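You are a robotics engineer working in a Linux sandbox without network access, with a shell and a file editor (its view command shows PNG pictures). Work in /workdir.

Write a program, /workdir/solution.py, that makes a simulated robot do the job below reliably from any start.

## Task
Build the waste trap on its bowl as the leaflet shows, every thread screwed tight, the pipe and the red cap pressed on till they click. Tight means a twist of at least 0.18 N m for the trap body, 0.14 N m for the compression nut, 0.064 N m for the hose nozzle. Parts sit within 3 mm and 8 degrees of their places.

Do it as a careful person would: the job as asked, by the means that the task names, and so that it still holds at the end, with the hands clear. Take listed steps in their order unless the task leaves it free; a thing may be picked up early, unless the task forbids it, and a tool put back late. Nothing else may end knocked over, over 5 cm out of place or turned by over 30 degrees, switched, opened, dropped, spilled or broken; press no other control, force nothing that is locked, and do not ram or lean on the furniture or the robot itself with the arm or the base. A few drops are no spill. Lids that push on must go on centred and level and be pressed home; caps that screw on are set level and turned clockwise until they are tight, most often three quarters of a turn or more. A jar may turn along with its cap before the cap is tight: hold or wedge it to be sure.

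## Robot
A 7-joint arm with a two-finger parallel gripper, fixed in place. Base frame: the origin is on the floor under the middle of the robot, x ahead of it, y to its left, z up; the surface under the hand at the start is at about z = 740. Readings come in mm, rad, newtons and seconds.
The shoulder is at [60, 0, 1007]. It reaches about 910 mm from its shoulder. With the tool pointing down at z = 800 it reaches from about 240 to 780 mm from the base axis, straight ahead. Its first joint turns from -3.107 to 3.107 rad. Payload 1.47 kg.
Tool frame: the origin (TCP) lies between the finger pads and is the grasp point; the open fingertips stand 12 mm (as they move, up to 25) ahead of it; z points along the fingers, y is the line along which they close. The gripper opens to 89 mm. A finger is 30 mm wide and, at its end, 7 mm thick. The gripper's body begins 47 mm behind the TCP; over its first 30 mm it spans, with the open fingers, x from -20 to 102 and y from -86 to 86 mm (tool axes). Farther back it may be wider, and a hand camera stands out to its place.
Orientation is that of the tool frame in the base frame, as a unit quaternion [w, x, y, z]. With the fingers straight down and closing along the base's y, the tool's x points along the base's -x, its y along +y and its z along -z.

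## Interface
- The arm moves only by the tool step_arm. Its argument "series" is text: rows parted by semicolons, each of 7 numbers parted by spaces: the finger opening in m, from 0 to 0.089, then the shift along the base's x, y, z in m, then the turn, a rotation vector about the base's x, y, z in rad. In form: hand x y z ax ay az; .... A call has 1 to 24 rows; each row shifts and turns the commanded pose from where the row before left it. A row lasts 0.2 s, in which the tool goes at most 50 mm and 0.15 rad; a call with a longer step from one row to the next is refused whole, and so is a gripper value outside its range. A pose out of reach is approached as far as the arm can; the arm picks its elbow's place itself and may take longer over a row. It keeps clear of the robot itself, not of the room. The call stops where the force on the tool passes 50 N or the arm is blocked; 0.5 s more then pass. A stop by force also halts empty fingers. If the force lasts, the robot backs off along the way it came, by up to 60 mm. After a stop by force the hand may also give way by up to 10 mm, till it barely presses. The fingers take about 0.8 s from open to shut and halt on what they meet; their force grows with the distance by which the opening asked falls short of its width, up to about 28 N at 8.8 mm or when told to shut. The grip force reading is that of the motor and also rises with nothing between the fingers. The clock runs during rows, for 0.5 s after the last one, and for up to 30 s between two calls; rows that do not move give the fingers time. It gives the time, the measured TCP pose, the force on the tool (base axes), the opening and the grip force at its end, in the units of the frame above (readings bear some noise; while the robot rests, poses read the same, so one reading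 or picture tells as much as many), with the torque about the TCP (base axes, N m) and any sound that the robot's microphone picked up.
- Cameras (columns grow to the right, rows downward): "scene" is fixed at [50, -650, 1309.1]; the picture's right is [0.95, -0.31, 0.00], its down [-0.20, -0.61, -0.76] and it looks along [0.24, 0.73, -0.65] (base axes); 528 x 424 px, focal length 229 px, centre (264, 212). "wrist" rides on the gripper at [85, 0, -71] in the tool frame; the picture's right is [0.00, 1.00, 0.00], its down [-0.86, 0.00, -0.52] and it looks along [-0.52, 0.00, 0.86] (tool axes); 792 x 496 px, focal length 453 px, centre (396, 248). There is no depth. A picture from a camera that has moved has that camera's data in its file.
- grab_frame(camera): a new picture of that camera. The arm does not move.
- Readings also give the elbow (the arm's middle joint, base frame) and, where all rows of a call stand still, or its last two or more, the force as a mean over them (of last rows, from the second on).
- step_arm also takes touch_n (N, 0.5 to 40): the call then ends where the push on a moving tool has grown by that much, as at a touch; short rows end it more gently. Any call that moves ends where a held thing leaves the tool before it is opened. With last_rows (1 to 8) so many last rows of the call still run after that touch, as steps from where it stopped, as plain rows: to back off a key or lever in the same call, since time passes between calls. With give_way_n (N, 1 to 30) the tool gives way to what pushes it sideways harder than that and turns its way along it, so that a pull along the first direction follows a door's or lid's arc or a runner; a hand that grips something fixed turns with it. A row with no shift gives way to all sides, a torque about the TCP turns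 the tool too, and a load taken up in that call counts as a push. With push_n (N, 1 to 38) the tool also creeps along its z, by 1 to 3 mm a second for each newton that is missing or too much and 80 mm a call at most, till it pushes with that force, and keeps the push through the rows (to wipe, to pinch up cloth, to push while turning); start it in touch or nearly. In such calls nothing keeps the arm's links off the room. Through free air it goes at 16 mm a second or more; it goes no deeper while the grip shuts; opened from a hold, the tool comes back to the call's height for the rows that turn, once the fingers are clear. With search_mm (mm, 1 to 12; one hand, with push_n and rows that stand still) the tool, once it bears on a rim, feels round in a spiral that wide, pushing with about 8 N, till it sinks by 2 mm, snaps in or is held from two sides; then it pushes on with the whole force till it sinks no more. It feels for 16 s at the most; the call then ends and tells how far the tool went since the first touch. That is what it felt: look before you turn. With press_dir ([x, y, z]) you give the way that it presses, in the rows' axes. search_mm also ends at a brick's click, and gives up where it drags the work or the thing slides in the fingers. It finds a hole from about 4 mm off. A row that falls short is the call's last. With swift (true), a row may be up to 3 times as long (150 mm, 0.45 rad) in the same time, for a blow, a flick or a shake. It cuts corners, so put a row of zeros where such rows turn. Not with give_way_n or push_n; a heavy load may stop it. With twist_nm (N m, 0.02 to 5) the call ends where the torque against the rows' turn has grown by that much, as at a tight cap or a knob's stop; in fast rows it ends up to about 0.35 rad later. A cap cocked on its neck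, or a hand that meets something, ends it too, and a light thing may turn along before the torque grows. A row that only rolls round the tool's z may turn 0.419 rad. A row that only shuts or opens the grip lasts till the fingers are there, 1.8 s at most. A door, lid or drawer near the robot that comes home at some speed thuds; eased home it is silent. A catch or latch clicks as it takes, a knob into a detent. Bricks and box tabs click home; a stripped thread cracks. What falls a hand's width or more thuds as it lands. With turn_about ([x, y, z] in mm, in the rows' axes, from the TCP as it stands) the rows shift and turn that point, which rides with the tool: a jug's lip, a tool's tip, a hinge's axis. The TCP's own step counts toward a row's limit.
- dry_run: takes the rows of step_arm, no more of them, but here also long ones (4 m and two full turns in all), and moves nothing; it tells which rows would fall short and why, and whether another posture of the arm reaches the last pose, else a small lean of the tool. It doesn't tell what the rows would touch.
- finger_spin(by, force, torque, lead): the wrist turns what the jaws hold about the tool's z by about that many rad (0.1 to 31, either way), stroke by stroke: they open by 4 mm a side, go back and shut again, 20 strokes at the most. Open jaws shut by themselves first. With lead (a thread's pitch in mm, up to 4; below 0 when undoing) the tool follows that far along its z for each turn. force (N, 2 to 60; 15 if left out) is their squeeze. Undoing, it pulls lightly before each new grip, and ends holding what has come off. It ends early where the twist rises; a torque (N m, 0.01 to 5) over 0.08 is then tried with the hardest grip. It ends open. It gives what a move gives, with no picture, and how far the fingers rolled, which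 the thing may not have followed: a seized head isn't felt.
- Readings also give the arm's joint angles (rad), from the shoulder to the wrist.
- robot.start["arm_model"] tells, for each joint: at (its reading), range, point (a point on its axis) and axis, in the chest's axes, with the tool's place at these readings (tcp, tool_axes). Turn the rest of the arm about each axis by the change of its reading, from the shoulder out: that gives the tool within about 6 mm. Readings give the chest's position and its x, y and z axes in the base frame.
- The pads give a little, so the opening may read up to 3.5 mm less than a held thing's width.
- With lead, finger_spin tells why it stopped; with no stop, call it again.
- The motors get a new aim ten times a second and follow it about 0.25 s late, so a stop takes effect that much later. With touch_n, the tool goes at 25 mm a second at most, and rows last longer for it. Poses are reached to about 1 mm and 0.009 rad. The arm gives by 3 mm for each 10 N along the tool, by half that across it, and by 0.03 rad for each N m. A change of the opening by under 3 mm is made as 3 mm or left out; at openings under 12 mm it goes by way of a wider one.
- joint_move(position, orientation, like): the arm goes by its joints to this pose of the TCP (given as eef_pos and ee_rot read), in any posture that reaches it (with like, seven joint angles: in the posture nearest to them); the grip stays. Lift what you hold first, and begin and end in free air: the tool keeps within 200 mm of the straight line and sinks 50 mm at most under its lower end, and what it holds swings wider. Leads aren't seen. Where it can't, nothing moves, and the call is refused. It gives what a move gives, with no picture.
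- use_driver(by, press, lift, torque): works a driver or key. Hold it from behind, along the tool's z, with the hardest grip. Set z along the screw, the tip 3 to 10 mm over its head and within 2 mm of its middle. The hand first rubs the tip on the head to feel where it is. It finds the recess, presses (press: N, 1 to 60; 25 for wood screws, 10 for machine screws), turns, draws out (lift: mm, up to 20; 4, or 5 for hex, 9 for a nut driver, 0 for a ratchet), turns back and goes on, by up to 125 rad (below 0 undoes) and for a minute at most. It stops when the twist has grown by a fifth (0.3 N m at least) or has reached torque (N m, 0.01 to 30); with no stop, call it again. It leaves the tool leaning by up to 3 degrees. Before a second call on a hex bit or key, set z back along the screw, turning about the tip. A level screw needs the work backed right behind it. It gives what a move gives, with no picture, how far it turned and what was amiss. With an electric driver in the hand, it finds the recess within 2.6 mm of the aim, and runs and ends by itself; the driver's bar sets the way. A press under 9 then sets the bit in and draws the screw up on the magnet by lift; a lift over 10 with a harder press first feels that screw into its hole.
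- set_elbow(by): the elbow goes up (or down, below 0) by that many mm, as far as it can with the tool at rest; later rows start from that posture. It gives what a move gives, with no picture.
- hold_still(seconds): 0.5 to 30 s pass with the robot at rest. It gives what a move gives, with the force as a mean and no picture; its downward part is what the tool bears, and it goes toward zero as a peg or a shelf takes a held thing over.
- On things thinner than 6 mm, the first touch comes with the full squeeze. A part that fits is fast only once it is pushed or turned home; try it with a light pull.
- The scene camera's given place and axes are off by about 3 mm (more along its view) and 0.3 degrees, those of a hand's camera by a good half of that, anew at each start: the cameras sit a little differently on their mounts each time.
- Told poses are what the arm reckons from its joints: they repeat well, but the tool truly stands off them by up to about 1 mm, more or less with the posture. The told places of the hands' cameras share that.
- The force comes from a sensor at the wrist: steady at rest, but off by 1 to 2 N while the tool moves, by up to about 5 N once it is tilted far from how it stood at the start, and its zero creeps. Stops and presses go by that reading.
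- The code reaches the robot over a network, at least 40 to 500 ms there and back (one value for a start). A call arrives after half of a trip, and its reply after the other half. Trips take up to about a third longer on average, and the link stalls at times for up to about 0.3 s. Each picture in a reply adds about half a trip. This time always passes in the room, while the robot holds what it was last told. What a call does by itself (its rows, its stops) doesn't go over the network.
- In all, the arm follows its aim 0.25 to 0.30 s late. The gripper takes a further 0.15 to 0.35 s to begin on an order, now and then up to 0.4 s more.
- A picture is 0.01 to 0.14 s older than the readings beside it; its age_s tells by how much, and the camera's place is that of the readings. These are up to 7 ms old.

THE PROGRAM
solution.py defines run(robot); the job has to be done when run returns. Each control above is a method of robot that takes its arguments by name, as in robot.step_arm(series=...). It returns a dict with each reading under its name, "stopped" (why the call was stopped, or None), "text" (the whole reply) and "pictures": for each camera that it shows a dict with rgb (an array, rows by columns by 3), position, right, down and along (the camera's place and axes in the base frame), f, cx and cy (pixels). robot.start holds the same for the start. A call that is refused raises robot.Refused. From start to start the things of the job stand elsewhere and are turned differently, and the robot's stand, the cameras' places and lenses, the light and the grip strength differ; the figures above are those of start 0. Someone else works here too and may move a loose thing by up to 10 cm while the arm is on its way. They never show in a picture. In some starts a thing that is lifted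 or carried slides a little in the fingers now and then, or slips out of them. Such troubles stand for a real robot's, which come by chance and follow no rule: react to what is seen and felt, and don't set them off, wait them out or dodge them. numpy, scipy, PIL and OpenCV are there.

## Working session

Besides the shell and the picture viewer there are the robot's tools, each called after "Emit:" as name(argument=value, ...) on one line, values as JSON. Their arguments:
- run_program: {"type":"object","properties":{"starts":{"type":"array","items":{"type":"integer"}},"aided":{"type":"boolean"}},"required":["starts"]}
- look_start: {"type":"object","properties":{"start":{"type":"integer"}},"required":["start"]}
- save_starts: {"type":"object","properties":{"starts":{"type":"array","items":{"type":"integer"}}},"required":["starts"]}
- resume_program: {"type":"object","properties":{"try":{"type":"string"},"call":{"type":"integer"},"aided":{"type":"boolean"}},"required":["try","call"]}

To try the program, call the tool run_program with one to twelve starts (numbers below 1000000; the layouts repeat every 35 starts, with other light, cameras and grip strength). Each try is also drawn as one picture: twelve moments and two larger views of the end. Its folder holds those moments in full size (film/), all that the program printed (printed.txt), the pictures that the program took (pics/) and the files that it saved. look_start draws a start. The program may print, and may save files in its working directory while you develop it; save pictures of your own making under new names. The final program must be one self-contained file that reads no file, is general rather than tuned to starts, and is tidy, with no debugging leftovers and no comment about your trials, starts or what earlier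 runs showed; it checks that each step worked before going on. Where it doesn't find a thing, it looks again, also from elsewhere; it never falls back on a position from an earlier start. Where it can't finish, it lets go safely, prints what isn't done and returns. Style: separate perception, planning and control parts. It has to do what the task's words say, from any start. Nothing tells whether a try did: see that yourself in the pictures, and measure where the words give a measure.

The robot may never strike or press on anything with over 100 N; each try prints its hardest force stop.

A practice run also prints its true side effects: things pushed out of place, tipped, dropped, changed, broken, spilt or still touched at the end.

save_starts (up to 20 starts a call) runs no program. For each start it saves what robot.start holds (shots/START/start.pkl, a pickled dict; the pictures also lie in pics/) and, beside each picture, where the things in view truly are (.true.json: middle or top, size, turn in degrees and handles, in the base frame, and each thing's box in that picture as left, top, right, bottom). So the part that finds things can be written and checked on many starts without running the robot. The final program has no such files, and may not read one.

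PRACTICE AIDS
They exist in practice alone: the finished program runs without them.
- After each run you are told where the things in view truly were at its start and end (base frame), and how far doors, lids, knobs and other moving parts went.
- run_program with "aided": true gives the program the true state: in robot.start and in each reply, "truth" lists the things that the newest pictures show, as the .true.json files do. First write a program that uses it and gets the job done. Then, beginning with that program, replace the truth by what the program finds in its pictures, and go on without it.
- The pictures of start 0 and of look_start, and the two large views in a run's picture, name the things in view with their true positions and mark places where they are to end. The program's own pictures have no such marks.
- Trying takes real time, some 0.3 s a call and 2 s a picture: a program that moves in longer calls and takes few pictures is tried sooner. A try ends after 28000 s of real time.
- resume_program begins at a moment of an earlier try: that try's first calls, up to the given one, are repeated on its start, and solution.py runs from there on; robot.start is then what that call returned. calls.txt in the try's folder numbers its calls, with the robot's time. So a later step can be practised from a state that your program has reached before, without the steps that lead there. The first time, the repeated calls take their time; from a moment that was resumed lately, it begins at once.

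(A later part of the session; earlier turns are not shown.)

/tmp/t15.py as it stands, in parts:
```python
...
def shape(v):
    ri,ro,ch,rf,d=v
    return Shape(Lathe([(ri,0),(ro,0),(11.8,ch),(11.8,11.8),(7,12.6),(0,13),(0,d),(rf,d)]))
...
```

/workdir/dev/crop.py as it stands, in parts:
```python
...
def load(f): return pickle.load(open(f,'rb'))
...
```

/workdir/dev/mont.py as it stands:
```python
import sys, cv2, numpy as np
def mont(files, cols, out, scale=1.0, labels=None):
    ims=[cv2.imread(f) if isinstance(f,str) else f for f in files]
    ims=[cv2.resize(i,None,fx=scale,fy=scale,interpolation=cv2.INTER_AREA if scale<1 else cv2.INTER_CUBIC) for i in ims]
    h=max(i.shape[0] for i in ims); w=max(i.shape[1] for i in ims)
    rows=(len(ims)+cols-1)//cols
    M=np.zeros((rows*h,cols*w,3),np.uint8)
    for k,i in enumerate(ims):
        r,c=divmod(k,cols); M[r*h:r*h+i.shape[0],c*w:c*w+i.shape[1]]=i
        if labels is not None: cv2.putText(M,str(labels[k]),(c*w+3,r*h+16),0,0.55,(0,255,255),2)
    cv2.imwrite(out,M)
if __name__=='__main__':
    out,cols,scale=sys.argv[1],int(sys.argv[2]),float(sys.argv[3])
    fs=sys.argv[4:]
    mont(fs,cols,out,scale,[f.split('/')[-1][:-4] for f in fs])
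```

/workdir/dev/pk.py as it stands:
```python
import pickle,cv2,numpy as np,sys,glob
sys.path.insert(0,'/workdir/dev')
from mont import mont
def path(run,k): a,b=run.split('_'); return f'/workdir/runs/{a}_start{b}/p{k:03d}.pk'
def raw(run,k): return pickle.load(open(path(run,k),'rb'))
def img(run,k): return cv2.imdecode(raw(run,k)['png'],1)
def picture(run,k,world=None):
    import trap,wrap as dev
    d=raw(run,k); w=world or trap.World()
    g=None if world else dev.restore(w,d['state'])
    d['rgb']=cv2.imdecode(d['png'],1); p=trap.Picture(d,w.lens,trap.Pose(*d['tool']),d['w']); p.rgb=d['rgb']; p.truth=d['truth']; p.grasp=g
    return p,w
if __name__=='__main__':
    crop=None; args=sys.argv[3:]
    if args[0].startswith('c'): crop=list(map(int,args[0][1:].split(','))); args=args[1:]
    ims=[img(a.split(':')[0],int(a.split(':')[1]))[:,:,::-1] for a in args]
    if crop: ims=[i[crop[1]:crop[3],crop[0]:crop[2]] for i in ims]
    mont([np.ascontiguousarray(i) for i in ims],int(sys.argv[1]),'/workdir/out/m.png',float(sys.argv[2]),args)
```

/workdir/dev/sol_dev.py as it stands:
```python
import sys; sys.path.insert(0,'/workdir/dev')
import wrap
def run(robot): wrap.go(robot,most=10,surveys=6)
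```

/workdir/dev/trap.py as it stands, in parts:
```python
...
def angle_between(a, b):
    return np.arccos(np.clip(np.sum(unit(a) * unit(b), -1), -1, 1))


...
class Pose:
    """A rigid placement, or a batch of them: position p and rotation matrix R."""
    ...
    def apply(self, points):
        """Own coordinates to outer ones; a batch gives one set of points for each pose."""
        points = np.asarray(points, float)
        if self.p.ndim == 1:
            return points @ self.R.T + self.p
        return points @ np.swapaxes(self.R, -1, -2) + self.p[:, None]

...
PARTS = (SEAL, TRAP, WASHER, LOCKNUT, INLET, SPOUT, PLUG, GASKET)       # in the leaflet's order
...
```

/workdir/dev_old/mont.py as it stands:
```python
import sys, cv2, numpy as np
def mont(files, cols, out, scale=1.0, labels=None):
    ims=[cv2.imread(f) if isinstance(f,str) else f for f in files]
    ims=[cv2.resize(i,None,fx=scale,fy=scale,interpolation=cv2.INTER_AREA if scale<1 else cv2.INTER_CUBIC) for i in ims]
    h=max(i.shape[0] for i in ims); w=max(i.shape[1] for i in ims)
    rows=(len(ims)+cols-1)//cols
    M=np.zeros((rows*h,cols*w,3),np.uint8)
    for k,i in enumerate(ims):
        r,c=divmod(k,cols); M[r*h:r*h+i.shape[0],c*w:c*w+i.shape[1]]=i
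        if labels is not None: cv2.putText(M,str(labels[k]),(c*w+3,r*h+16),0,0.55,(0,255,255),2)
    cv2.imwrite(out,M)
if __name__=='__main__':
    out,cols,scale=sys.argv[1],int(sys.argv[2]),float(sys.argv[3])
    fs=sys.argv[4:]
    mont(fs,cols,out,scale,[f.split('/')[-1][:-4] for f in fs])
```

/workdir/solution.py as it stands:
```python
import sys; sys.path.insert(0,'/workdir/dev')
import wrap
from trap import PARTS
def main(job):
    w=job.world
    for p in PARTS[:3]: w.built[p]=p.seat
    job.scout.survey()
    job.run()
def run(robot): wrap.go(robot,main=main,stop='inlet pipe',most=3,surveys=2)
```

```bash
cd /workdir && cp dev/fallback_067.py solution.py; sed -n '/shove(compression nut) #/,/pick(/p' runs/071_start236/log.txt | cut -c1-230 | head -50
```

```text
== shove(compression nut) #44 t=917
==   shove(compression nut <[310.3 836.7 740.6] t0.0 y0.5> [ 1.4  1.  -0.   0.9 -0.2  0.7 -1. ]) -> [<[302.8 823.5 778.8] t130.0 y60.0> [-30. -52.   0.]]  cpu20
#45 step_1  p=[255.1 785.1 886.2] tl=29.3 j7=-1.03 F=[-0.2  0.4 -0.2] T=[-0.01, 0.0, -0.04] w=0.0/0 ff=22.2 
#46 joint  p=[283.3 790.2 810.9] tl=49.9 j7=0.56 F=[ 0.1  0.7 -0.3] T=[0.01, 0.05, -0.06] w=0.0/0 ff=22.6 
#47 step_8 {'touch_n': 6} p=[298.7 817.1 785.3] tl=49.9 j7=0.55 F=[-0.8  0.2 -0.3] T=[0.05, -0.04, -0.12] w=0.0/0 ff=22.5 
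#48 step_11 {'touch_n': 3} p=[302.8 823.6 779.4] tl=49.9 j7=0.54 F=[ 0.2  0.1 -0.6] T=[0.1, 0.04, -0.01] w=0.0/0 ff=23.0 
#49 step_6 {'touch_n': 2} p=[302.3 823.5 774.9] tl=50.0 j7=0.54 F=[-0.2 -0.2 -0.4] T=[0.11, 0.01, -0.03] w=0.0/0 ff=22.6 
#50 step_1  p=[302.6 823.1 776. ] tl=50.0 j7=0.54 F=[0.  0.2 0.1] T=[0.02, 0.07, -0.03] w=0.0/0 ff=22.2 
#51 step_16 {'touch_n': 6} p=[273.2 772.7 779.6] tl=50.2 j7=0.60 F=[0.3 1.8 3.9] T=[0.09, -0.02, -0.08] w=0.0/0 ff=22.0 
#52 step_1  p=[273.6 774.  778.9] tl=50.1 j7=0.60 F=[0.  1.3 3.3] T=[0.07, 0.02, -0.06] w=0.0/0 ff=21.6 
#53 step_3  p=[269.6 765.3 784.2] tl=49.9 j7=0.60 F=[-0.7  0.4 -0.5] T=[0.07, -0.04, -0.11] w=0.0/0 ff=22.6 
#54 step_2  p=[255.  739.4 808.8] tl=49.9 j7=0.60 F=[ 0.1  0.3 -0.7] T=[0.07, 0.03, -0.04] w=0.0/0 ff=22.2 
== find_loose(compression nut) #54 t=962
#55 step_1  p=[254.6 739.6 808.2] tl=49.9 j7=0.60 F=[ 0.2  0.5 -0.4] T=[0.02, 0.06, -0.04] w=88.8/89 ff=0.1 
#56 joint  p=[255.5 740.  897.9] tl=20.9 j7=-1.25 F=[ 0.6  0.4 -0.6] T=[-0.03, 0.11, 0.02] w=88.8/89 ff=0.1 
#57 step_1  p=[255.7 740.  897.9] tl=20.9 j7=-1.25 F=[ 0.4  0.2 -0.4] T=[0.01, 0.08, 0.01] w=88.8/89 ff=0.1 
#59 joint  p=[278.1 734.3 897.6] tl=21.5 j7=1.27 F=[ 0.4  0.  -0.9] T=[0.05, 0.08, 0.01] w=88.8/89 ff=0.0 
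#60 step_1  p=[278.4 734.2 897.5] tl=21.4 j7=1.27 F=[ 0.4  0.1 -0.7] T=[0.02, 0.09, 0.01] w=88.8/89 ff=0.1 
==   search(compression nut [pic14 pic15]) -> S(<[282.6 787.8 740.7] t0.0 y-5.4> o0.98 s0.52 m1.57) mid[282.8 787.8 749.7] true@0:[282.0, 787.0, 749.0] t0 y-22.0 z[740.0, 758.0]
== find_loose -> <[282.6 787.8 740.7] t0.0 y-5.4> 
== transfer() -> T(G(w57/71 <[-8.6 -0.  27.4] t150.0 y67.6>) rest <[453.9 504.3 740. ] t0.0 y35.4>) 
== pick(G(w57/71 <[-8.6 -0.  27.4] t150.0 y67.6>)) #61 t=973
```

```bash
cd /workdir && cp dev/sol_dev.py solution.py
```

```text
(no output)
```

Emit:
run_program(starts=[233,280,281,282,283,284,285,286,287,288,289,290], aided=true)

```text
start 233: the program ran to its end; ended at 1592 s after 738 calls; force stops 0; side effects: none; picture: runs/072_start233/film.png
truly, at the start (base frame, mm): trap bowl stand middle [398.0, 427.0, 770.0], turned -158.0 degrees; sealing ring middle [150.0, 615.0, 768.0], turned -60.0 degrees; compression washer middle [101.0, 702.0, 769.0], turned -60.0 degrees; flat washer middle [600.0, 164.0, 768.0], turned -56.0 degrees; trap body middle [295.0, 694.0, 787.0], turned 81.0 degrees; compression nut middle [230.0, 810.0, 761.0], turned 139.0 degrees; inlet pipe middle [669.0, 225.0, 784.0], turned 8.0 degrees; hose nozzle middle [561.0, 222.0, 769.0], turned -56.0 degrees; blanking cap middle [618.0, 442.0, 746.0], turned -36.0 degrees; inlet parts board middle [625.0, 253.0, 759.0], turned -56.0 degrees
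truly, at the end (base frame, mm): trap bowl stand middle [397.0, 425.0, 770.0], turned -169.0 degrees; flat washer middle [397.0, 425.0, 912.0], turned -19.0 degrees; trap body middle [400.0, 413.0, 825.0], turned -169.0 degrees; compression nut middle [397.0, 425.0, 858.0], turned 48.0 degrees; inlet pipe middle [422.0, 430.0, 875.0], turned -170.0 degrees; hose nozzle middle [462.0, 437.0, 908.0], turned -12.0 degrees; blanking cap middle [462.0, 437.0, 921.0], turned -28.0 degrees; inlet parts board middle [625.0, 253.0, 759.0], turned -56.0 degrees; trap leaflet middle [595.0, 712.0, 873.0], turned -46.0 degrees; trap parts board middle [186.0, 694.0, 754.0], turned -60.0 degrees
The trap is built.

start 280: the program ran to its end; ended at 1129 s after 531 calls; force stops 0; side effects: none; picture: runs/072_start280/film.png
truly, at the start (base frame, mm): trap bowl stand middle [456.0, 130.0, 770.0], turned -100.0 degrees; sealing ring middle [410.0, 399.0, 768.0], turned -92.0 degrees; compression washer middle [413.0, 499.0, 769.0], turned -92.0 degrees; flat washer middle [368.0, -193.0, 768.0], turned -92.0 degrees; trap body middle [534.0, 259.0, 767.0], turned 110.0 degrees; compression nut middle [612.0, 507.0, 761.0], turned 163.0 degrees; inlet pipe middle [505.0, -147.0, 797.0], turned -92.0 degrees; hose nozzle middle [437.0, -243.0, 769.0], turned -80.0 degrees; blanking cap middle [400.0, -81.0, 758.0], turned -11.0 degrees; trap parts board middle [482.0, 447.0, 754.0], turned -92.0 degrees
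truly, at the end (base frame, mm): trap bowl stand middle [454.0, 131.0, 770.0], turned -105.0 degrees; flat washer middle [455.0, 131.0, 912.0], turned -47.0 degrees; trap body middle [467.0, 128.0, 825.0], turned -105.0 degrees; compression nut middle [454.0, 131.0, 858.0], turned 117.0 degrees; inlet pipe middle [460.0, 155.0, 875.0], turned -105.0 degrees; hose nozzle middle [471.0, 195.0, 908.0], turned 15.0 degrees; blanking cap middle [471.0, 195.0, 921.0], turned 41.0 degrees; trap leaflet middle [766.0, 185.0, 873.0], turned -88.0 degrees; inlet parts board middle [441.0, -136.0, 759.0], turned -92.0 degrees; trap parts board middle [482.0, 447.0, 754.0], turned -92.0 degrees
compression nut: it is no longer where it was
The trap is built.

start 281: the program ran to its end; ended at 1257 s after 637 calls; force stops 0; side effects: none; picture: runs/072_start281/film.png
truly, at the start (base frame, mm): trap bowl stand middle [403.0, 407.0, 770.0], turned -148.0 degrees; sealing ring middle [222.0, 529.0, 768.0], turned -51.0 degrees; compression washer middle [160.0, 607.0, 769.0], turned -51.0 degrees; flat washer middle [633.0, 172.0, 768.0], turned -35.0 degrees; trap body middle [277.0, 647.0, 787.0], turned -78.0 degrees; compression nut middle [232.0, 737.0, 761.0], turned -51.0 degrees; inlet pipe middle [732.0, 217.0, 764.0], turned 83.0 degrees; hose nozzle middle [599.0, 234.0, 769.0], turned 163.0 degrees; blanking cap middle [618.0, 332.0, 758.0], turned -55.0 degrees; inlet parts board middle [624.0, 264.0, 759.0], turned -35.0 degrees
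truly, at the end (base frame, mm): trap bowl stand middle [403.0, 407.0, 770.0], turned -151.0 degrees; flat washer middle [402.0, 407.0, 912.0], turned -9.0 degrees; trap body middle [409.0, 396.0, 825.0], turned -151.0 degrees; compression nut middle [403.0, 407.0, 858.0], turned -76.0 degrees; inlet pipe middle [424.0, 419.0, 875.0], turned -151.0 degrees; hose nozzle middle [460.0, 440.0, 908.0], turned 173.0 degrees; blanking cap middle [460.0, 440.0, 921.0], turned -97.0 degrees; inlet parts board middle [624.0, 264.0, 759.0], turned -35.0 degrees; trap parts board middle [246.0, 612.0, 754.0], turned -51.0 degrees; trap leaflet middle [636.0, 652.0, 873.0], turned -46.0 degrees
trap body: it has left the fingers
The trap is built.

start 282: the program ran to its end; ended at 1404 s after 654 calls; force stops 0; side effects: none; picture: runs/072_start282/film.png
truly, at the start (base frame, mm): trap bowl stand middle [391.0, 522.0, 770.0], turned 18.0 degrees; sealing ring middle [176.0, 644.0, 768.0], turned -43.0 degrees; compression washer middle [103.0, 712.0, 769.0], turned -43.0 degrees; flat washer middle [580.0, 176.0, 768.0], turned -40.0 degrees; trap body middle [286.0, 671.0, 787.0], turned -177.0 degrees; compression nut middle [203.0, 751.0, 761.0], turned 63.0 degrees; inlet pipe middle [639.0, 263.0, 784.0], turned 126.0 degrees; hose nozzle middle [533.0, 238.0, 769.0], turned 88.0 degrees; blanking cap middle [634.0, 451.0, 746.0], turned 5.0 degrees; inlet parts board middle [580.0, 269.0, 759.0], turned -40.0 degrees
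truly, at the end (base frame, mm): trap bowl stand middle [391.0, 524.0, 770.0], turned 9.0 degrees; sealing ring middle [390.0, 524.0, 788.0], turned -81.0 degrees; flat washer middle [391.0, 524.0, 912.0], turned -5.0 degrees; trap body middle [389.0, 536.0, 825.0], turned 9.0 degrees; compression nut middle [391.0, 524.0, 857.0], turned 29.0 degrees; inlet pipe middle [366.0, 520.0, 875.0], turned 9.0 degrees; hose nozzle middle [325.0, 513.0, 908.0], turned 93.0 degrees; blanking cap middle [325.0, 513.0, 921.0], turned 15.0 degrees; trap leaflet middle [650.0, 660.0, 873.0], turned -47.0 degrees; trap parts board middle [188.0, 729.0, 754.0], turned -43.0 degrees; inlet parts board middle [580.0, 269.0, 759.0], turned -40.0 degrees
truly, parts that move: worktop joint sample thumb wheel turns from 0 (shut) to 1080 (open) degrees: 0 at the start, 0 to 0 on the way, 0 at the end
The trap is built.

start 283: the program ran to its end; ended at 2557 s after 1603 calls; force stops 0; side effects: none; picture: runs/072_start283/film.png
truly, at the start (base frame, mm): trap bowl stand middle [376.0, 473.0, 770.0], turned 138.0 degrees; sealing ring middle [171.0, 602.0, 768.0], turned -53.0 degrees; compression washer middle [110.0, 682.0, 769.0], turned -53.0 degrees; flat washer middle [607.0, 219.0, 768.0], turned -34.0 degrees; trap body middle [310.0, 670.0, 787.0], turned -179.0 degrees; compression nut middle [217.0, 775.0, 761.0], turned -132.0 degrees; inlet pipe middle [585.0, 356.0, 771.0], turned 104.0 degrees; hose nozzle middle [731.0, 211.0, 752.0], turned 61.0 degrees; blanking cap middle [532.0, 188.0, 758.0], turned -20.0 degrees
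truly, at the end (base frame, mm): trap bowl stand middle [375.0, 472.0, 770.0], turned 124.0 degrees; flat washer middle [607.0, 219.0, 768.0], turned -34.0 degrees; trap body middle [364.0, 465.0, 825.0], turned 123.0 degrees; inlet pipe middle [389.0, 452.0, 875.0], turned 126.0 degrees; hose nozzle middle [525.0, 313.0, 769.0], turned 41.0 degrees; blanking cap middle [532.0, 188.0, 758.0], turned -20.0 degrees; inlet parts board middle [596.0, 310.0, 759.0], turned -34.0 degrees; trap leaflet middle [592.0, 710.0, 873.0], turned -43.0 degrees
sealing ring: it has left the fingers
trap body: it has left the fingers
hose nozzle: it does not come to lie as it should
hose nozzle: it does not come to lie as it should
hose nozzle: it does not come to lie as it should
hose nozzle: it does not come to lie as it should
hose nozzle: it does not come to lie as it should
hose nozzle: it does not come to lie as it should
hose nozzle: it does not come to lie as it should
hose nozzle: it does not come to lie as it should
hose nozzle: it does not come to lie as it should
ABORT

start 284: the program ran to its end; ended at 1774 s after 870 calls; force stops 0; side effects: none; picture: runs/072_start284/film.png
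truly, at the start (base frame, mm): trap bowl stand middle [270.0, 395.0, 770.0], turned -122.0 degrees; sealing ring middle [94.0, 559.0, 768.0], turned -40.0 degrees; compression washer middle [18.0, 624.0, 769.0], turned -40.0 degrees; flat washer middle [492.0, 164.0, 768.0], turned -44.0 degrees; trap body middle [230.0, 702.0, 787.0], turned -116.0 degrees; compression nut middle [22.0, 746.0, 758.0], turned -62.0 degrees; inlet pipe middle [536.0, 340.0, 771.0], turned 164.0 degrees; hose nozzle middle [570.0, 218.0, 769.0], turned -82.0 degrees; blanking cap middle [338.0, 243.0, 758.0], turned 104.0 degrees
truly, at the end (base frame, mm): trap bowl stand middle [270.0, 396.0, 770.0], turned -124.0 degrees; flat washer middle [492.0, 164.0, 768.0], turned -44.0 degrees; trap body middle [281.0, 389.0, 825.0], turned -123.0 degrees; compression nut middle [270.0, 396.0, 858.0], turned 138.0 degrees; inlet pipe middle [284.0, 417.0, 875.0], turned -123.0 degrees; hose nozzle middle [306.0, 452.0, 908.0], turned -36.0 degrees; blanking cap middle [322.0, 482.0, 746.0], turned 149.0 degrees; inlet parts board middle [497.0, 256.0, 759.0], turned -44.0 degrees; trap leaflet middle [519.0, 650.0, 873.0], turned -45.0 degrees; trap parts board middle [101.0, 645.0, 754.0], turned -40.0 degrees
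red cap: it does not go on
red cap: it does not go on
red cap: it does not go on
red cap: it does not go on
red cap: it does not go on
red cap: it does not go on
red cap: it does not go on
red cap: it does not go on
red cap: it does not go on
red cap: it does not go on
Not done: red cap, flat washer.

start 285: the program ran to its end; ended at 1607 s after 810 calls; force stops 0; side effects: none; picture: runs/072_start285/film.png
truly, at the start (base frame, mm): trap bowl stand middle [501.0, 392.0, 770.0], turned -168.0 degrees; sealing ring middle [273.0, 528.0, 768.0], turned -55.0 degrees; compression washer middle [215.0, 609.0, 769.0], turned -55.0 degrees; flat washer middle [717.0, 84.0, 768.0], turned -34.0 degrees; trap body middle [415.0, 577.0, 787.0], turned 49.0 degrees; compression nut middle [371.0, 729.0, 761.0], turned -34.0 degrees; inlet pipe middle [841.0, 164.0, 764.0], turned -31.0 degrees; hose nozzle middle [733.0, 161.0, 769.0], turned -123.0 degrees; blanking cap middle [517.0, 179.0, 746.0], turned -95.0 degrees; inlet parts board middle [706.0, 175.0, 759.0], turned -34.0 degrees
truly, at the end (base frame, mm): trap bowl stand middle [501.0, 392.0, 770.0], turned -172.0 degrees; flat washer middle [500.0, 391.0, 912.0], turned -92.0 degrees; trap body middle [502.0, 379.0, 825.0], turned -172.0 degrees; compression nut middle [501.0, 392.0, 858.0], turned -119.0 degrees; inlet pipe middle [525.0, 395.0, 875.0], turned -172.0 degrees; hose nozzle middle [566.0, 401.0, 908.0], turned -110.0 degrees; blanking cap middle [566.0, 401.0, 921.0], turned -1.0 degrees; trap leaflet middle [701.0, 599.0, 873.0], turned -45.0 degrees; inlet parts board middle [706.0, 176.0, 759.0], turned -33.0 degrees; trap parts board middle [301.0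, 609.0, 754.0], turned -55.0 degrees
compression washer: it does not go on
it has left the fingers
inlet pipe: the trap is out of reach in this grasp
flat washer: it has left the fingers
flat washer: the fingers missed it
flat washer: the fingers missed it
The trap is built.

start 286: the program ran to its end; ended at 1532 s after 669 calls; force stops 0; side effects: none; picture: runs/072_start286/film.png
truly, at the start (base frame, mm): trap bowl stand middle [501.0, 417.0, 770.0], turned -9.0 degrees; sealing ring middle [246.0, 558.0, 768.0], turned -27.0 degrees; compression washer middle [157.0, 603.0, 769.0], turned -27.0 degrees; flat washer middle [674.0, 110.0, 768.0], turned -43.0 degrees; trap body middle [289.0, 763.0, 787.0], turned -120.0 degrees; compression nut middle [359.0, 623.0, 759.0], turned 150.0 degrees; inlet pipe middle [679.0, 239.0, 771.0], turned -38.0 degrees; hose nozzle middle [743.0, 143.0, 769.0], turned -26.0 degrees; blanking cap middle [618.0, 101.0, 758.0], turned 88.0 degrees; inlet parts board middle [678.0, 202.0, 759.0], turned -43.0 degrees
truly, at the end (base frame, mm): trap bowl stand middle [500.0, 417.0, 770.0], turned -10.0 degrees; sealing ring middle [500.0, 418.0, 788.0], turned -40.0 degrees; flat washer middle [500.0, 416.0, 912.0], turned -1.0 degrees; trap body middle [502.0, 430.0, 825.0], turned -7.0 degrees; compression nut middle [500.0, 417.0, 857.0], turned 175.0 degrees; inlet pipe middle [476.0, 422.0, 875.0], turned -12.0 degrees; hose nozzle middle [436.0, 430.0, 908.0], turned -40.0 degrees; blanking cap middle [436.0, 430.0, 921.0], turned 105.0 degrees; trap leaflet middle [688.0, 611.0, 873.0], turned -41.0 degrees; inlet parts board middle [678.0, 202.0, 759.0], turned -43.0 degrees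; trap parts board middle [234.0, 644.0, 754.0], turned -26.0 degrees
trap body: it does not face as it should
The trap is built.

start 287: the program ran to its end; ended at 1160 s after 510 calls; force stops 0; side effects: none; picture: runs/072_start287/film.png
truly, at the start (base frame, mm): trap bowl stand middle [361.0, 350.0, 770.0], turned -149.0 degrees; sealing ring middle [114.0, 448.0, 768.0], turned -44.0 degrees; compression washer middle [43.0, 518.0, 769.0], turned -44.0 degrees; flat washer middle [512.0, 58.0, 768.0], turned -56.0 degrees; trap body middle [279.0, 551.0, 787.0], turned -109.0 degrees; compression nut middle [117.0, 634.0, 761.0], turned 135.0 degrees; inlet pipe middle [549.0, 154.0, 771.0], turned 126.0 degrees; hose nozzle middle [492.0, 128.0, 769.0], turned 147.0 degrees; blanking cap middle [402.0, 115.0, 758.0], turned -62.0 degrees; trap parts board middle [127.0, 533.0, 754.0], turned -44.0 degrees
truly, at the end (base frame, mm): trap bowl stand middle [360.0, 350.0, 770.0], turned -153.0 degrees; flat washer middle [360.0, 350.0, 912.0], turned -7.0 degrees; trap body middle [366.0, 338.0, 825.0], turned -153.0 degrees; compression nut middle [360.0, 350.0, 858.0], turned 87.0 degrees; inlet pipe middle [382.0, 362.0, 875.0], turned -150.0 degrees; hose nozzle middle [418.0, 382.0, 908.0], turned 177.0 degrees; blanking cap middle [418.0, 382.0, 921.0], turned -51.0 degrees; trap leaflet middle [581.0, 502.0, 873.0], turned -44.0 degrees; inlet parts board middle [535.0, 147.0, 759.0], turned -56.0 degrees; trap parts board middle [127.0, 533.0, 754.0], turned -44.0 degrees
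The trap is built.

start 288: the program ran to its end; ended at 1204 s after 548 calls; force stops 0; side effects: none; picture: runs/072_start288/film.png
truly, at the start (base frame, mm): trap bowl stand middle [358.0, 354.0, 770.0], turned 7.0 degrees; flat washer middle [520.0, 72.0, 768.0], turned -49.0 degrees; trap body middle [299.0, 614.0, 787.0], turned 60.0 degrees; compression nut middle [122.0, 666.0, 761.0], turned -167.0 degrees; inlet pipe middle [587.0, 200.0, 797.0], turned -49.0 degrees; hose nozzle middle [609.0, 84.0, 769.0], turned -46.0 degrees; blanking cap middle [554.0, 325.0, 758.0], turned -112.0 degrees; inlet parts board middle [533.0, 164.0, 759.0], turned -49.0 degrees
truly, at the end (base frame, mm): trap bowl stand middle [357.0, 354.0, 770.0], turned -2.0 degrees; flat washer middle [357.0, 355.0, 912.0], turned -2.0 degrees; trap body middle [358.0, 367.0, 825.0], turned -2.0 degrees; compression nut middle [357.0, 354.0, 858.0], turned 144.0 degrees; inlet pipe middle [332.0, 355.0, 875.0], turned -2.0 degrees; hose nozzle middle [291.0, 356.0, 909.0], turned 95.0 degrees; blanking cap middle [291.0, 356.0, 922.0], turned -148.0 degrees; inlet parts board middle [533.0, 164.0, 759.0], turned -49.0 degrees; trap leaflet middle [567.0, 585.0, 873.0], turned -49.0 degrees; trap parts board middle [171.0, 575.0, 754.0], turned -41.0 degrees
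truly, parts that move: brown mailer front wall turns from 90 (shut) to 0 (open) degrees: 0 at the start, 0 to 0 on the way, 0 at the end
sealing ring: it has left the fingers
flat washer: it has left the fingers
The trap is built.

start 289: the program ran to its end; ended at 1037 s after 525 calls; force stops 0; side effects: none; picture: runs/072_start289/film.png
truly, at the start (base frame, mm): trap bowl stand middle [280.0, 333.0, 770.0], turned 144.0 degrees; sealing ring middle [132.0, 474.0, 768.0], turned -54.0 degrees; compression washer middle [73.0, 555.0, 769.0], turned -54.0 degrees; flat washer middle [552.0, 111.0, 768.0], turned -48.0 degrees; trap body middle [180.0, 573.0, 787.0], turned -133.0 degrees; compression nut middle [100.0, 661.0, 760.0], turned -174.0 degrees; inlet pipe middle [663.0, 138.0, 764.0], turned -42.0 degrees; hose nozzle middle [584.0, 36.0, 757.0], turned -86.0 degrees; blanking cap middle [597.0, 306.0, 758.0], turned 135.0 degrees; inlet parts board middle [563.0, 202.0, 759.0], turned -48.0 degrees; trap leaflet middle [562.0, 604.0, 873.0], turned -45.0 degrees; trap parts board middle [159.0, 556.0, 754.0], turned -54.0 degrees
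truly, at the end (base frame, mm): trap bowl stand middle [280.0, 333.0, 770.0], turned 139.0 degrees; flat washer middle [281.0, 332.0, 912.0], turned -5.0 degrees; trap body middle [272.0, 322.0, 825.0], turned 142.0 degrees; compression nut middle [280.0, 333.0, 858.0], turned 107.0 degrees; inlet pipe middle [299.0, 316.0, 875.0], turned 139.0 degrees; hose nozzle middle [330.0, 289.0, 908.0], turned -67.0 degrees; blanking cap middle [330.0, 289.0, 921.0], turned 80.0 degrees; trap parts board middle [159.0, 556.0, 754.0], turned -54.0 degrees
The trap is built.

start 290: the program ran to its end; ended at 1197 s after 612 calls; force stops 0; side effects: none; picture: runs/072_start290/film.png
truly, at the start (base frame, mm): trap bowl stand middle [482.0, 99.0, 770.0], turned -67.0 degrees; sealing ring middle [394.0, 360.0, 768.0], turned -99.0 degrees; compression washer middle [410.0, 459.0, 769.0], turned -99.0 degrees; flat washer middle [405.0, -283.0, 768.0], turned -89.0 degrees; trap body middle [607.0, 369.0, 787.0], turned -177.0 degrees; compression nut middle [618.0, 475.0, 758.0], turned 103.0 degrees; inlet pipe middle [494.0, -306.0, 771.0], turned -72.0 degrees; hose nozzle middle [555.0, -216.0, 769.0], turned 179.0 degrees; blanking cap middle [584.0, -112.0, 758.0], turned 71.0 degrees; trap parts board middle [471.0, 398.0, 754.0], turned -99.0 degrees
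truly, at the end (base frame, mm): trap bowl stand middle [484.0, 100.0, 770.0], turned -72.0 degrees; flat washer middle [484.0, 101.0, 912.0], turned -36.0 degrees; trap body middle [496.0, 104.0, 825.0], turned -73.0 degrees; compression nut middle [484.0, 100.0, 858.0], turned 49.0 degrees; inlet pipe middle [476.0, 124.0, 875.0], turned -73.0 degrees; hose nozzle middle [464.0, 163.0, 908.0], turned 90.0 degrees; blanking cap middle [464.0, 163.0, 921.0], turned 24.0 degrees; trap leaflet middle [767.0, 4.0, 873.0], turned -87.0 degrees; trap parts board middle [471.0, 398.0, 754.0], turned -99.0 degrees; inlet parts board middle [473.0, -221.0, 759.0], turned -89.0 degrees
trap body: it has left the fingers
The trap is built.
```

```bash
cd /workdir && cp dev/fallback_067.py solution.py; sed -n '/======== hose nozzle/,$p' runs/072_start283/log.txt | grep -E '^== *(search|transfer|recover|shove)' | cut -c1-230 | head -24
```

```text
==   search(hose nozzle [pic90 pic91]) -> S(<[716.9 219.7 754.3] t103.8 y76.0> o0.95 s0.56 m1.23) mid[730.8 210.8 750.3] true@0:[731.0, 211.0, 752.0] t105 y61.0 z[731.0, 774.0]
== transfer() -> T(G(w29/43 <[-6.1  0.  13.7] t70.0 y-116.0>) rest <[540.8 313.2 768.3] t100.0 y-76.1>) 
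==   search(hose nozzle [pic95 pic96]) -> S(<[539.7 313.  766.6] t105.1 y-66.4> o0.94 s0.56 m1.15) mid[523.3 313.  762.2] true@0:[524.0, 313.0, 764.0] t105 y-87.0 z[743.0, 786.0]
== transfer() -> T(G(w29/43 <[-6.1  0.  24.2] t110.0 y-60.3>) rest <[654.   83.6 740. ] t0.0 y131.0>) 
==   search(hose nozzle [pic100 pic101]) -> S(<[654.8  84.  738.6] t0.0 y132.8> o0.95 s0.53 m1.49) mid[654.8  84.  755.6] true@0:[655.0, 84.0, 757.0] t0 y173.0 z[740.0, 774.0]
== transfer() -> T(G(w21/35 <[-0.  -0.  41.1] t180.0 y-124.8>) rest <[524.1 313.2 752. ] t0.0 y164.8>) 
==   search(hose nozzle [pic105 pic106]) -> S(<[524.1 313.3 750.8] t0.0 y163.8> o0.95 s0.54 m1.50) mid[524.1 313.3 767.8] true@0:[525.0, 313.0, 769.0] t0 y-156.0 z[752.0, 786.0]
== transfer() -> T(G(w21/35 <[-0.   0.  41.1] t180.0 y-129.8>) rest <[524.1 313.2 752. ] t0.0 y169.8>) 
== recover() #658 t=1240
==   search(hose nozzle [pic110 pic111]) -> S(<[524.3 313.1 750.5] t0.0 y174.1> o0.95 s0.51 m1.47) mid[524.3 313.1 767.5] true@0:[525.0, 313.0, 769.0] t0 y-149.0 z[752.0, 786.0]
== transfer() -> T(G(w21/35 <[ 0.  -0.  41.1] t180.0 y-140.2>) rest <[524.1 313.2 752. ] t0.0 y-179.8>) 
==   search(hose nozzle [pic115 pic116]) -> S(<[524.6 312.8 750.6] t0.0 y175.0> o0.94 s0.51 m1.45) mid[524.6 312.8 767.6] true@0:[525.0, 313.0, 769.0] t0 y-143.0 z[752.0, 786.0]
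== transfer() -> T(G(w21/35 <[ 0.   0.  41.1] t180.0 y-141.1>) rest <[524.1 313.2 752. ] t0.0 y-178.9>) 
==   search(hose nozzle [pic120 pic121]) -> S(<[524.1 312.9 750.6] t0.0 y-178.2> o0.95 s0.52 m1.49) mid[524.1 312.9 767.6] true@0:[525.0, 313.0, 769.0] t0 y-137.0 z[752.0, 786.0]
== transfer() -> T(G(w21/35 <[ 0.   0.  41.1] t180.0 y-147.9>) rest <[524.1 313.2 752. ] t0.0 y-172.1>) 
==   search(hose nozzle [pic125 pic126]) -> S(<[523.9 312.9 750.8] t0.0 y-171.6> o0.95 s0.54 m1.50) mid[523.9 312.9 767.8] true@0:[524.0, 313.0, 769.0] t0 y-131.0 z[752.0, 786.0]
== transfer() -> T(G(w21/35 <[ 0.   0.  41.1] t180.0 y-154.4>) rest <[524.1 313.2 752. ] t0.0 y-165.6>) 
== recover() #776 t=1402
==   search(hose nozzle [pic130 pic131]) -> S(<[524.3 313.4 750.7] t0.0 y-163.9> o0.94 s0.53 m1.48) mid[524.3 313.4 767.7] true@0:[525.0, 313.0, 769.0] t0 y-124.0 z[752.0, 786.0]
== transfer() -> T(G(w21/35 <[ 0.   0.  41.1] t180.0 y-162.1>) rest <[524.1 313.2 752. ] t0.0 y-157.9>) 
==   search(hose nozzle [pic135 pic136]) -> S(<[524.  313.3 750.7] t0.0 y-155.6> o0.94 s0.50 m1.44) mid[524.  313.3 767.7] true@0:[524.0, 313.0, 769.0] t0 y-118.0 z[752.0, 786.0]
== transfer() -> T(G(w21/35 <[ 0.  -0.  41.1] t180.0 y-170.4>) rest <[524.1 313.2 752. ] t0.0 y-149.6>) 
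==   search(hose nozzle [pic140 pic141]) -> S(<[524.7 313.4 750.8] t0.0 y-151.2> o0.94 s0.53 m1.47) mid[524.7 313.4 767.8] true@0:[525.0, 313.0, 769.0] t0 y-112.0 z[752.0, 786.0]
== transfer() -> T(G(w21/35 <[ 0.   0.  41.1] t180.0 y-174.8>) rest <[524.1 313.2 752. ] t0.0 y-145.2>) 
```

```bash
cd /workdir && sed -n '/======== red cap/,$p' runs/072_start284/log.txt | grep -E '^==' | cut -c1-200 | head -60
```

```text
== ======== red cap call 462 cpu 132
== find_loose(red cap) #462 t=1134
==   search(red cap [pic73 pic74]) -> S(<[338.1 243.3 752.4] t0.0 y-0.8> o0.97 s0.69 m1.45) mid[338.1 243.3 758.9] true@0:[338.0, 243.0, 758.0] t0 y104.0 z[752.0, 765.0]
== find_loose -> <[338.1 243.3 752.4] t0.0 y-0.8> 
== transfer() -> T(G(w24/38 <[ 6.   0.  26.5] t180.0 y117.0>) rest None) 
== pick(G(w24/38 <[ 6.   0.  26.5] t180.0 y117.0>)) #471 t=1149
==   recheck(red cap pic75) -> <[338.  243.1 752.4] t0.0 y-0.8> mid[338.  243.1 758.9] true@0:[338.0, 243.0, 758.0] t0 y104.0 z[752.0, 765.0]
==   close_on() -> None 
==   read_hold() -> <[ 6.1 -0.3 26.5] t179.3 y117.0> true@0:[338.0, 243.0, 783.0] t0 y104.0 z[777.0, 790.0]
== set_on() #481 t=1167
==   hover() #481 t=1167
==     carry() -> True 
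==     read_hold() -> <[ 6.7 -0.2 22.6] t147.9 y113.1> true@0:[307.0, 451.0, 954.0] t1 y56.0 z[947.0, 961.0]
==     track_stand() -> True <[270.5 396.8 741. ] t0.0 y-124.0>true@0:[270.0, 396.0, 770.0] t0 y-124.0 z[740.0, 801.0]
==     carry() -> True 
==     read_hold() -> <[ 6.9 -0.4 22.7] t145.9 y112.2> true@0:[306.0, 450.0, 949.0] t32 y38.0 z[936.0, 962.0]
==     track_stand() -> True <[270.5 396.8 740.7] t0.0 y-124.2>true@0:[270.0, 396.0, 770.0] t0 y-124.0 z[740.0, 801.0]
==   hover -> <[306.9 451.8 915.7] t0.0 y-63.5> 
==   touch_down() -> 9.87 
==   press() -> 6.95 
==   hover() #497 t=1208
==     carry() -> True 
==     read_hold() -> <[ 5.9 -0.3 23. ] t145.3 y112.1> true@0:[306.0, 450.0, 949.0] t34 y38.0 z[935.0, 962.0]
==     track_stand() -> True <[270.3 396.7 740.5] t0.0 y-124.3>true@0:[270.0, 396.0, 770.0] t0 y-124.0 z[740.0, 801.0]
==   hover -> <[306.9 451.7 915.6] t0.0 y-63.6> 
==   touch_down() -> 9.22 
==   press() -> 7.76 
==   hover() #510 t=1227
==     carry() -> True 
==     read_hold() -> <[ 6.4 -0.3 22.4] t145.5 y112.1> true@0:[306.0, 450.0, 949.0] t34 y37.0 z[936.0, 963.0]
==     track_stand() -> True <[270.1 396.5 740.5] t0.0 y-124.3>true@0:[270.0, 396.0, 770.0] t0 y-124.0 z[740.0, 801.0]
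==   hover -> <[306.7 451.5 915.5] t0.0 y-63.7> 
==   touch_down() -> 9.98 
==   press() -> 7.34 
== set_on SETBACK it does not go on
== recover() #523 t=1246
== set_on() #523 t=1246
==   hover() #523 t=1246
==     carry() -> True 
==     read_hold() -> <[ 6.  -0.2 23. ] t144.7 y112.1> true@0:[306.0, 450.0, 948.0] t34 y38.0 z[935.0, 962.0]
==     track_stand() -> True <[270.1 396.6 740.3] t0.0 y-124.4>true@0:[270.0, 396.0, 770.0] t0 y-124.0 z[740.0, 801.0]
==   hover -> <[306.8 451.5 915.3] t0.0 y-63.8> 
==   touch_down() -> 9.67 
==   press() -> 7.3 
==   hover() #536 t=1266
==     carry() -> True 
==     read_hold() -> <[ 6.4 -0.4 22.9] t144.9 y112.1> true@0:[306.0, 450.0, 949.0] t34 y37.0 z[936.0, 962.0]
==     track_stand() -> True <[270.3 396.7 740.1] t0.0 y-124.2>true@0:[270.0, 396.0, 770.0] t0 y-124.0 z[740.0, 801.0]
==   hover -> <[306.8 451.7 915.1] t0.0 y-63.6> 
==   touch_down() -> 10.3 
==   press() -> 6.66 
==   hover() #549 t=1285
==     carry() -> True 
==     read_hold() -> <[ 6.5 -0.5 22.4] t145.3 y112.3> true@0:[306.0, 450.0, 948.0] t34 y37.0 z[935.0, 961.0]
==     track_stand() -> True <[270.1 396.6 740. ] t0.0 y-124.2>true@0:[270.0, 396.0, 770.0] t0 y-124.0 z[740.0, 801.0]
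==   hover -> <[306.6 451.6 915. ] t0.0 y-63.6> 
==   touch_down() -> 10.7 
==   press() -> 6.01 
== set_on SETBACK it does not go on
== recover() #561 t=1303
```

```bash
cd /workdir && python3 dev/pk.py 2 0.8 072_284:76 072_284:77 072_284:78 072_284:79; grep -n "def read_hold" -A48 dev/src/26_parts*; grep -n "^def refine" -A62 dev/src/20_vision*; grep -n "^def doubt" -A8 dev/src/20_vision*
```

```text
303:def read_hold(part, hold, tool, picture):
304-    """How a part truly sits in the fingers. Flat pads let it slide and turn between them, but no more."""
305-    shape, last, sideways, by_wall = part.shape, tool @ hold, tool.R[:, 1], part.by_wall(picture.opening)
306-    along = last.axis if abs(sideways @ last.axis) < 0.7 else tool.axis
307-    axes = np.column_stack([unit(np.cross(sideways, along)), unit(sideways - along * (sideways @ along)), along])
308-    firmness = doubt((2, 1.5, 1.5), (0.1, 0.1, 0.1), axes) if by_wall else doubt((2.5, 0.25, 2), (0.005, 0.06, 0.1), axes)
309-    pads = tool.p + 18 * tool.axis
310-
311-    def merit(fit):
312-        pose, sharpness = fit
313-        moved = np.linalg.norm(pose.apply(shape.middle) - last.apply(shape.middle)) + 20 * angle_between(pose.axis, last.axis)
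314-        return sharpness + 0.5 * paint_share(part, pose, [picture], [(fingers(round(picture.opening)), tool)]) - 0.004 * moved
315-
316-    def best_of(guesses):
317-        return max((refine(shape, guess, [picture], firmness, (10, 7, 5, 3, 2, 1.5)) for guess in guesses), key=merit)
318-
319-    near = best_of(last.shifted(axes @ [x, 0, z]) for x, z in ((0, 0), (-3.5, 0), (3.5, 0), (0, -3.5), (0, 3.5)))
320-    slides = [last.turned(turn(angle * sideways), pads).shifted(tool.R @ [x, 0, z])
321-              for angle in deg([-24, -12, 0, 12, 24]) for x in (-8, -4, 0, 4, 8) for z in (-4, 0, 4, 8)]
322-    slides += [last.turned(turn(angle * tool.R[:, 0]), pads) for angle in deg([-24, -16, -8, 8, 16, 24]) if by_wall]
323-    far = best_of(sorted(slides, key=lambda guess: -refine(shape, guess, [picture], firmness, (5,))[1])[:4])
324-    return tool.inverse() @ (far if merit(far) > merit(near) + 0.05 else near)[0]
172:def refine(shape, guess, pictures, firmness, reaches=(10, 7, 5, 3, 2, 1.5), covers=()):
173-    """Fits a shape's edges to pictures. Gives its pose and the share of its edges that were found."""
174-    pose, sharpness = guess, 0.0
175-    for reach in reaches:
176-        found = [edge_equations(picture, shape, pose, reach, covers) for picture in pictures]
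177-        rows, miss, weight = (np.concatenate(column) for column in zip(*found))
178-        if len(miss) < 10:
179-            return pose, 0.0
180-        pose, sharpness = fit_step(pose, guess, firmness, rows[:, :6], miss, weight / reach ** 2), weight.mean()
181-    return pose, sharpness
182-
183-
184-class PadOutline:
185-    """The far edge and the end of each open finger pad in the tool frame, as the hand camera sees them."""
186-
187-    def __init__(self, opening):
188-        self.corner = np.array([-15.7, opening / 2 + 0.7, fingertip(opening) - 0.9])
189-
190-    def edges(self, eye, spacing):
191-        runs = [(self.corner + length * along, along) for along in (X, -UP) for length in np.arange(5, 25, spacing / 2)]
192-        points, tangents = np.array(runs).swapaxes(0, 1)
193-        return np.vstack([points, points * [1, -1, 1]]), np.vstack([tangents, tangents]), None
194-
195-
196-def calibrate(lens, pictures, slabs, opening):
197-    """Finds how the hand camera truly sits, from the finger pads near by and from slabs on the table far off.
198-
199-    slabs are pairs of shape and pose; they are given back with their poses mended.
200-    """
201-    count, start = len(slabs), [pose for _, pose in slabs]
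202-    firmness = 1 / np.r_[np.tile([20, 20, 0.7, 1e-5, 1e-5, 0.05], count), 2, 2, 2, 0.004, 0.004, 0.004] ** 2
203-    for reach in (12, 8, 6, 4, 3, 2, 1.5, 1.5):
204-        drift = [np.r_[pose.p - first.p, 0, 0, 0] for (_, pose), first in zip(slabs, start)]
205-        left, right = np.diag(firmness), -firmness * np.concatenate([*drift, lens.mount.p, turn_vector(lens.mount.R)])
206-        for picture in pictures:
207-            for k, (shape, pose) in enumerate([*slabs, (PadOutline(opening), picture.tool)]):
208-                rows, miss, weight = edge_equations(picture, shape, pose, reach, (), masked=k < count)
209-                wide = np.zeros((len(rows), len(firmness)))
210-                wide[:, 6 * k:6 * k + 6], wide[:, -6:] = rows[:, :6], rows[:, 6:]
211-                left += wide.T @ (wide * weight[:, None]) / reach ** 2
212-                right += wide.T @ (weight * miss) / reach ** 2
213-        steps = np.linalg.solve(left, right).reshape(-1, 6)
214-        slabs = [(shape, Pose(pose.p + step[:3], turn(step[3:]) @ pose.R)) for (shape, pose), step in zip(slabs, steps)]
215-        lens.mount = lens.mount @ Pose(steps[-1, :3], turn(steps[-1, 3:]))
216-        for picture in pictures:
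217-            picture.camera = picture.told @ lens.mount
218-    return slabs
160:def doubt(shifts, turns, axes=np.eye(3)):
161-    """How firmly a fit keeps to its guess, given how far that may be off along and about some axes."""
162-    return block_diag(*(axes @ np.diag(1 / np.square(spread)) @ axes.T for spread in (shifts, turns)))
163-
164-
165-def fit_step(pose, guess, firmness, rows, miss, weight):
166-    """One least-squares step of a pose."""
167-    drift = np.r_[pose.p - guess.p, turn_vector(pose.R @ guess.R.T)]
168-    step = np.linalg.solve(rows.T @ (rows * weight[:, None]) + firmness, rows.T @ (weight * miss) - firmness @ drift)
```

View /workdir/out/m.png

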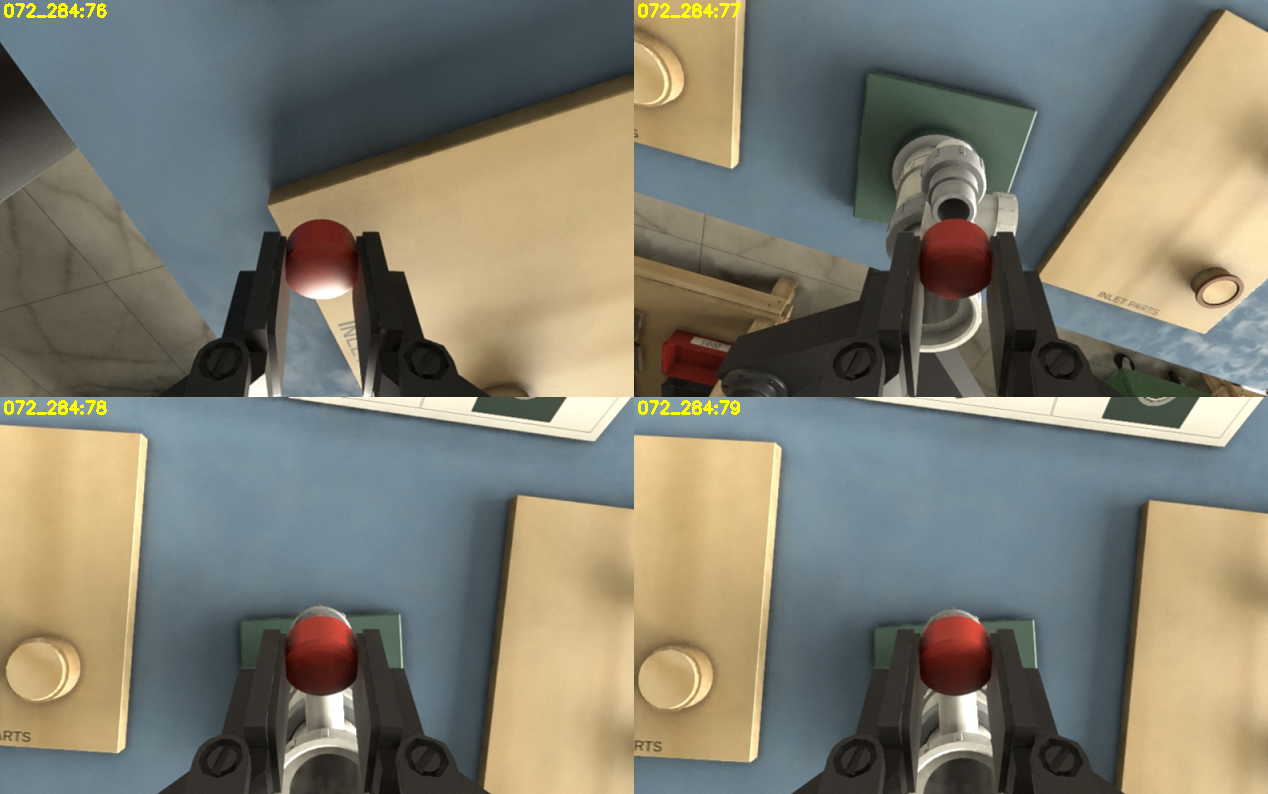

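```bash
cd /workdir && cat > dev/holds.py <<'E'
"""lists changes of hold between successive pictures, with the truth"""
import sys,pickle,glob,os; sys.path.insert(0,'/workdir/dev')
import trap
from trap import *
import wrap as W
TN={'red cap':'blanking cap'}; BY={p.name:p for p in PARTS}
def cases(pattern):
    for dd in sorted(glob.glob('/workdir/runs/'+pattern)):
        fs=sorted(glob.glob(dd+'/p*.pk')); prev=None
        for f in fs:
            r=pickle.load(open(f,'rb')); r.pop('png'); r['f']=f
            if prev and prev['state']['grasp']: yield prev,r
            prev=r
if __name__=='__main__':
    n={}
    for a,b in cases(sys.argv[1]):
        ga,gb=a['state']['grasp'],b['state']['grasp']; part=BY[ga[0]]; n[part.name]=n.get(part.name,0)+1
        t=a['truth'].get(TN.get(part.name,part.name))
        if not t or part.ring: continue
        tool=Pose(*a['tool']); old=tool@Pose(*ga[1]); new=tool@Pose(*gb[1]) if gb and gb[0]==ga[0] else None
        err=lambda p:(np.linalg.norm(p.apply(part.shape.middle)-t['centre']),np.degrees(p.tilt)-t['tilt'])
        eo=err(old)
        ch=new and np.degrees(angle_between(old.axis,new.axis))
        if eo[0]>4 or abs(eo[1])>6 or (ch and ch>6):
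            print(a['f'][14:],part.name,'before: %.1f mm %.0f deg'%eo,new and 'after: %.1f mm %.0f deg'%err(new),ch and f'turned {ch:.0f}')
    print(n)
E
python3 dev/holds.py '0[5-7][2-6]_start*' | grep -v 072_start284/p\[01\]\[0189\] | head -90
```

```text
054_start72/p085.pk red cap before: 1.0 mm -1 deg after: 4.1 mm -15 deg turned 14
054_start72/p086.pk red cap before: 4.2 mm 16 deg None None
055_start101/p062.pk hose nozzle before: 4.0 mm -1 deg None None
055_start101/p068.pk red cap before: 1.9 mm -0 deg after: 3.3 mm -15 deg turned 14
055_start101/p069.pk red cap before: 2.4 mm 15 deg None None
055_start86/p055.pk compression nut before: 3.3 mm -7 deg None None
055_start97/p084.pk red cap before: 0.9 mm -1 deg after: 4.3 mm -15 deg turned 14
055_start97/p085.pk red cap before: 5.0 mm 14 deg None None
055_start97/p089.pk red cap before: 1.0 mm -1 deg after: 4.6 mm -15 deg turned 14
055_start97/p090.pk red cap before: 4.8 mm 15 deg None None
055_start97/p094.pk red cap before: 0.7 mm -1 deg after: 5.0 mm -15 deg turned 14
055_start97/p095.pk red cap before: 4.9 mm 15 deg None None
055_start97/p099.pk red cap before: 0.5 mm -1 deg after: 4.6 mm -16 deg turned 15
055_start97/p100.pk red cap before: 5.2 mm 15 deg None None
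055_start97/p104.pk red cap before: 0.4 mm -1 deg after: 3.5 mm -9 deg turned 8
055_start97/p105.pk red cap before: 2.1 mm 9 deg None None
055_start98/p082.pk red cap before: 2.0 mm -1 deg after: 4.9 mm -16 deg turned 15
055_start98/p083.pk red cap before: 5.2 mm 19 deg None None
056_start109/p100.pk inlet pipe before: 5.2 mm -3 deg after: 4.1 mm -2 deg turned 1
056_start109/p101.pk inlet pipe before: 4.8 mm -4 deg after: 3.5 mm -2 deg turned 2
056_start127/p127.pk red cap before: 1.3 mm -179 deg None None
056_start131/p116.pk red cap before: 0.8 mm 0 deg after: 2.8 mm 21 deg turned 21
056_start131/p117.pk red cap before: 3.5 mm -21 deg None None
066_start163/p088.pk red cap before: 0.9 mm -179 deg None None
066_start163/p098.pk red cap before: 1.1 mm -176 deg None None
072_start284/p077.pk red cap before: 0.9 mm -1 deg after: 5.8 mm 30 deg turned 31
072_start284/p078.pk red cap before: 6.2 mm -32 deg after: 6.3 mm -30 deg turned 2
072_start284/p079.pk red cap before: 5.8 mm -34 deg after: 4.9 mm -33 deg turned 1
072_start288/p065.pk hose nozzle before: 4.9 mm -1 deg None None
072_start290/p027.pk trap body before: 11.7 mm 6 deg after: 2.2 mm -5 deg turned 10
{'trap body': 181, 'sealing ring': 163, 'compression washer': 135, 'compression nut': 234, 'inlet pipe': 182, 'hose nozzle': 233, 'red cap': 281, 'flat washer': 146}
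```

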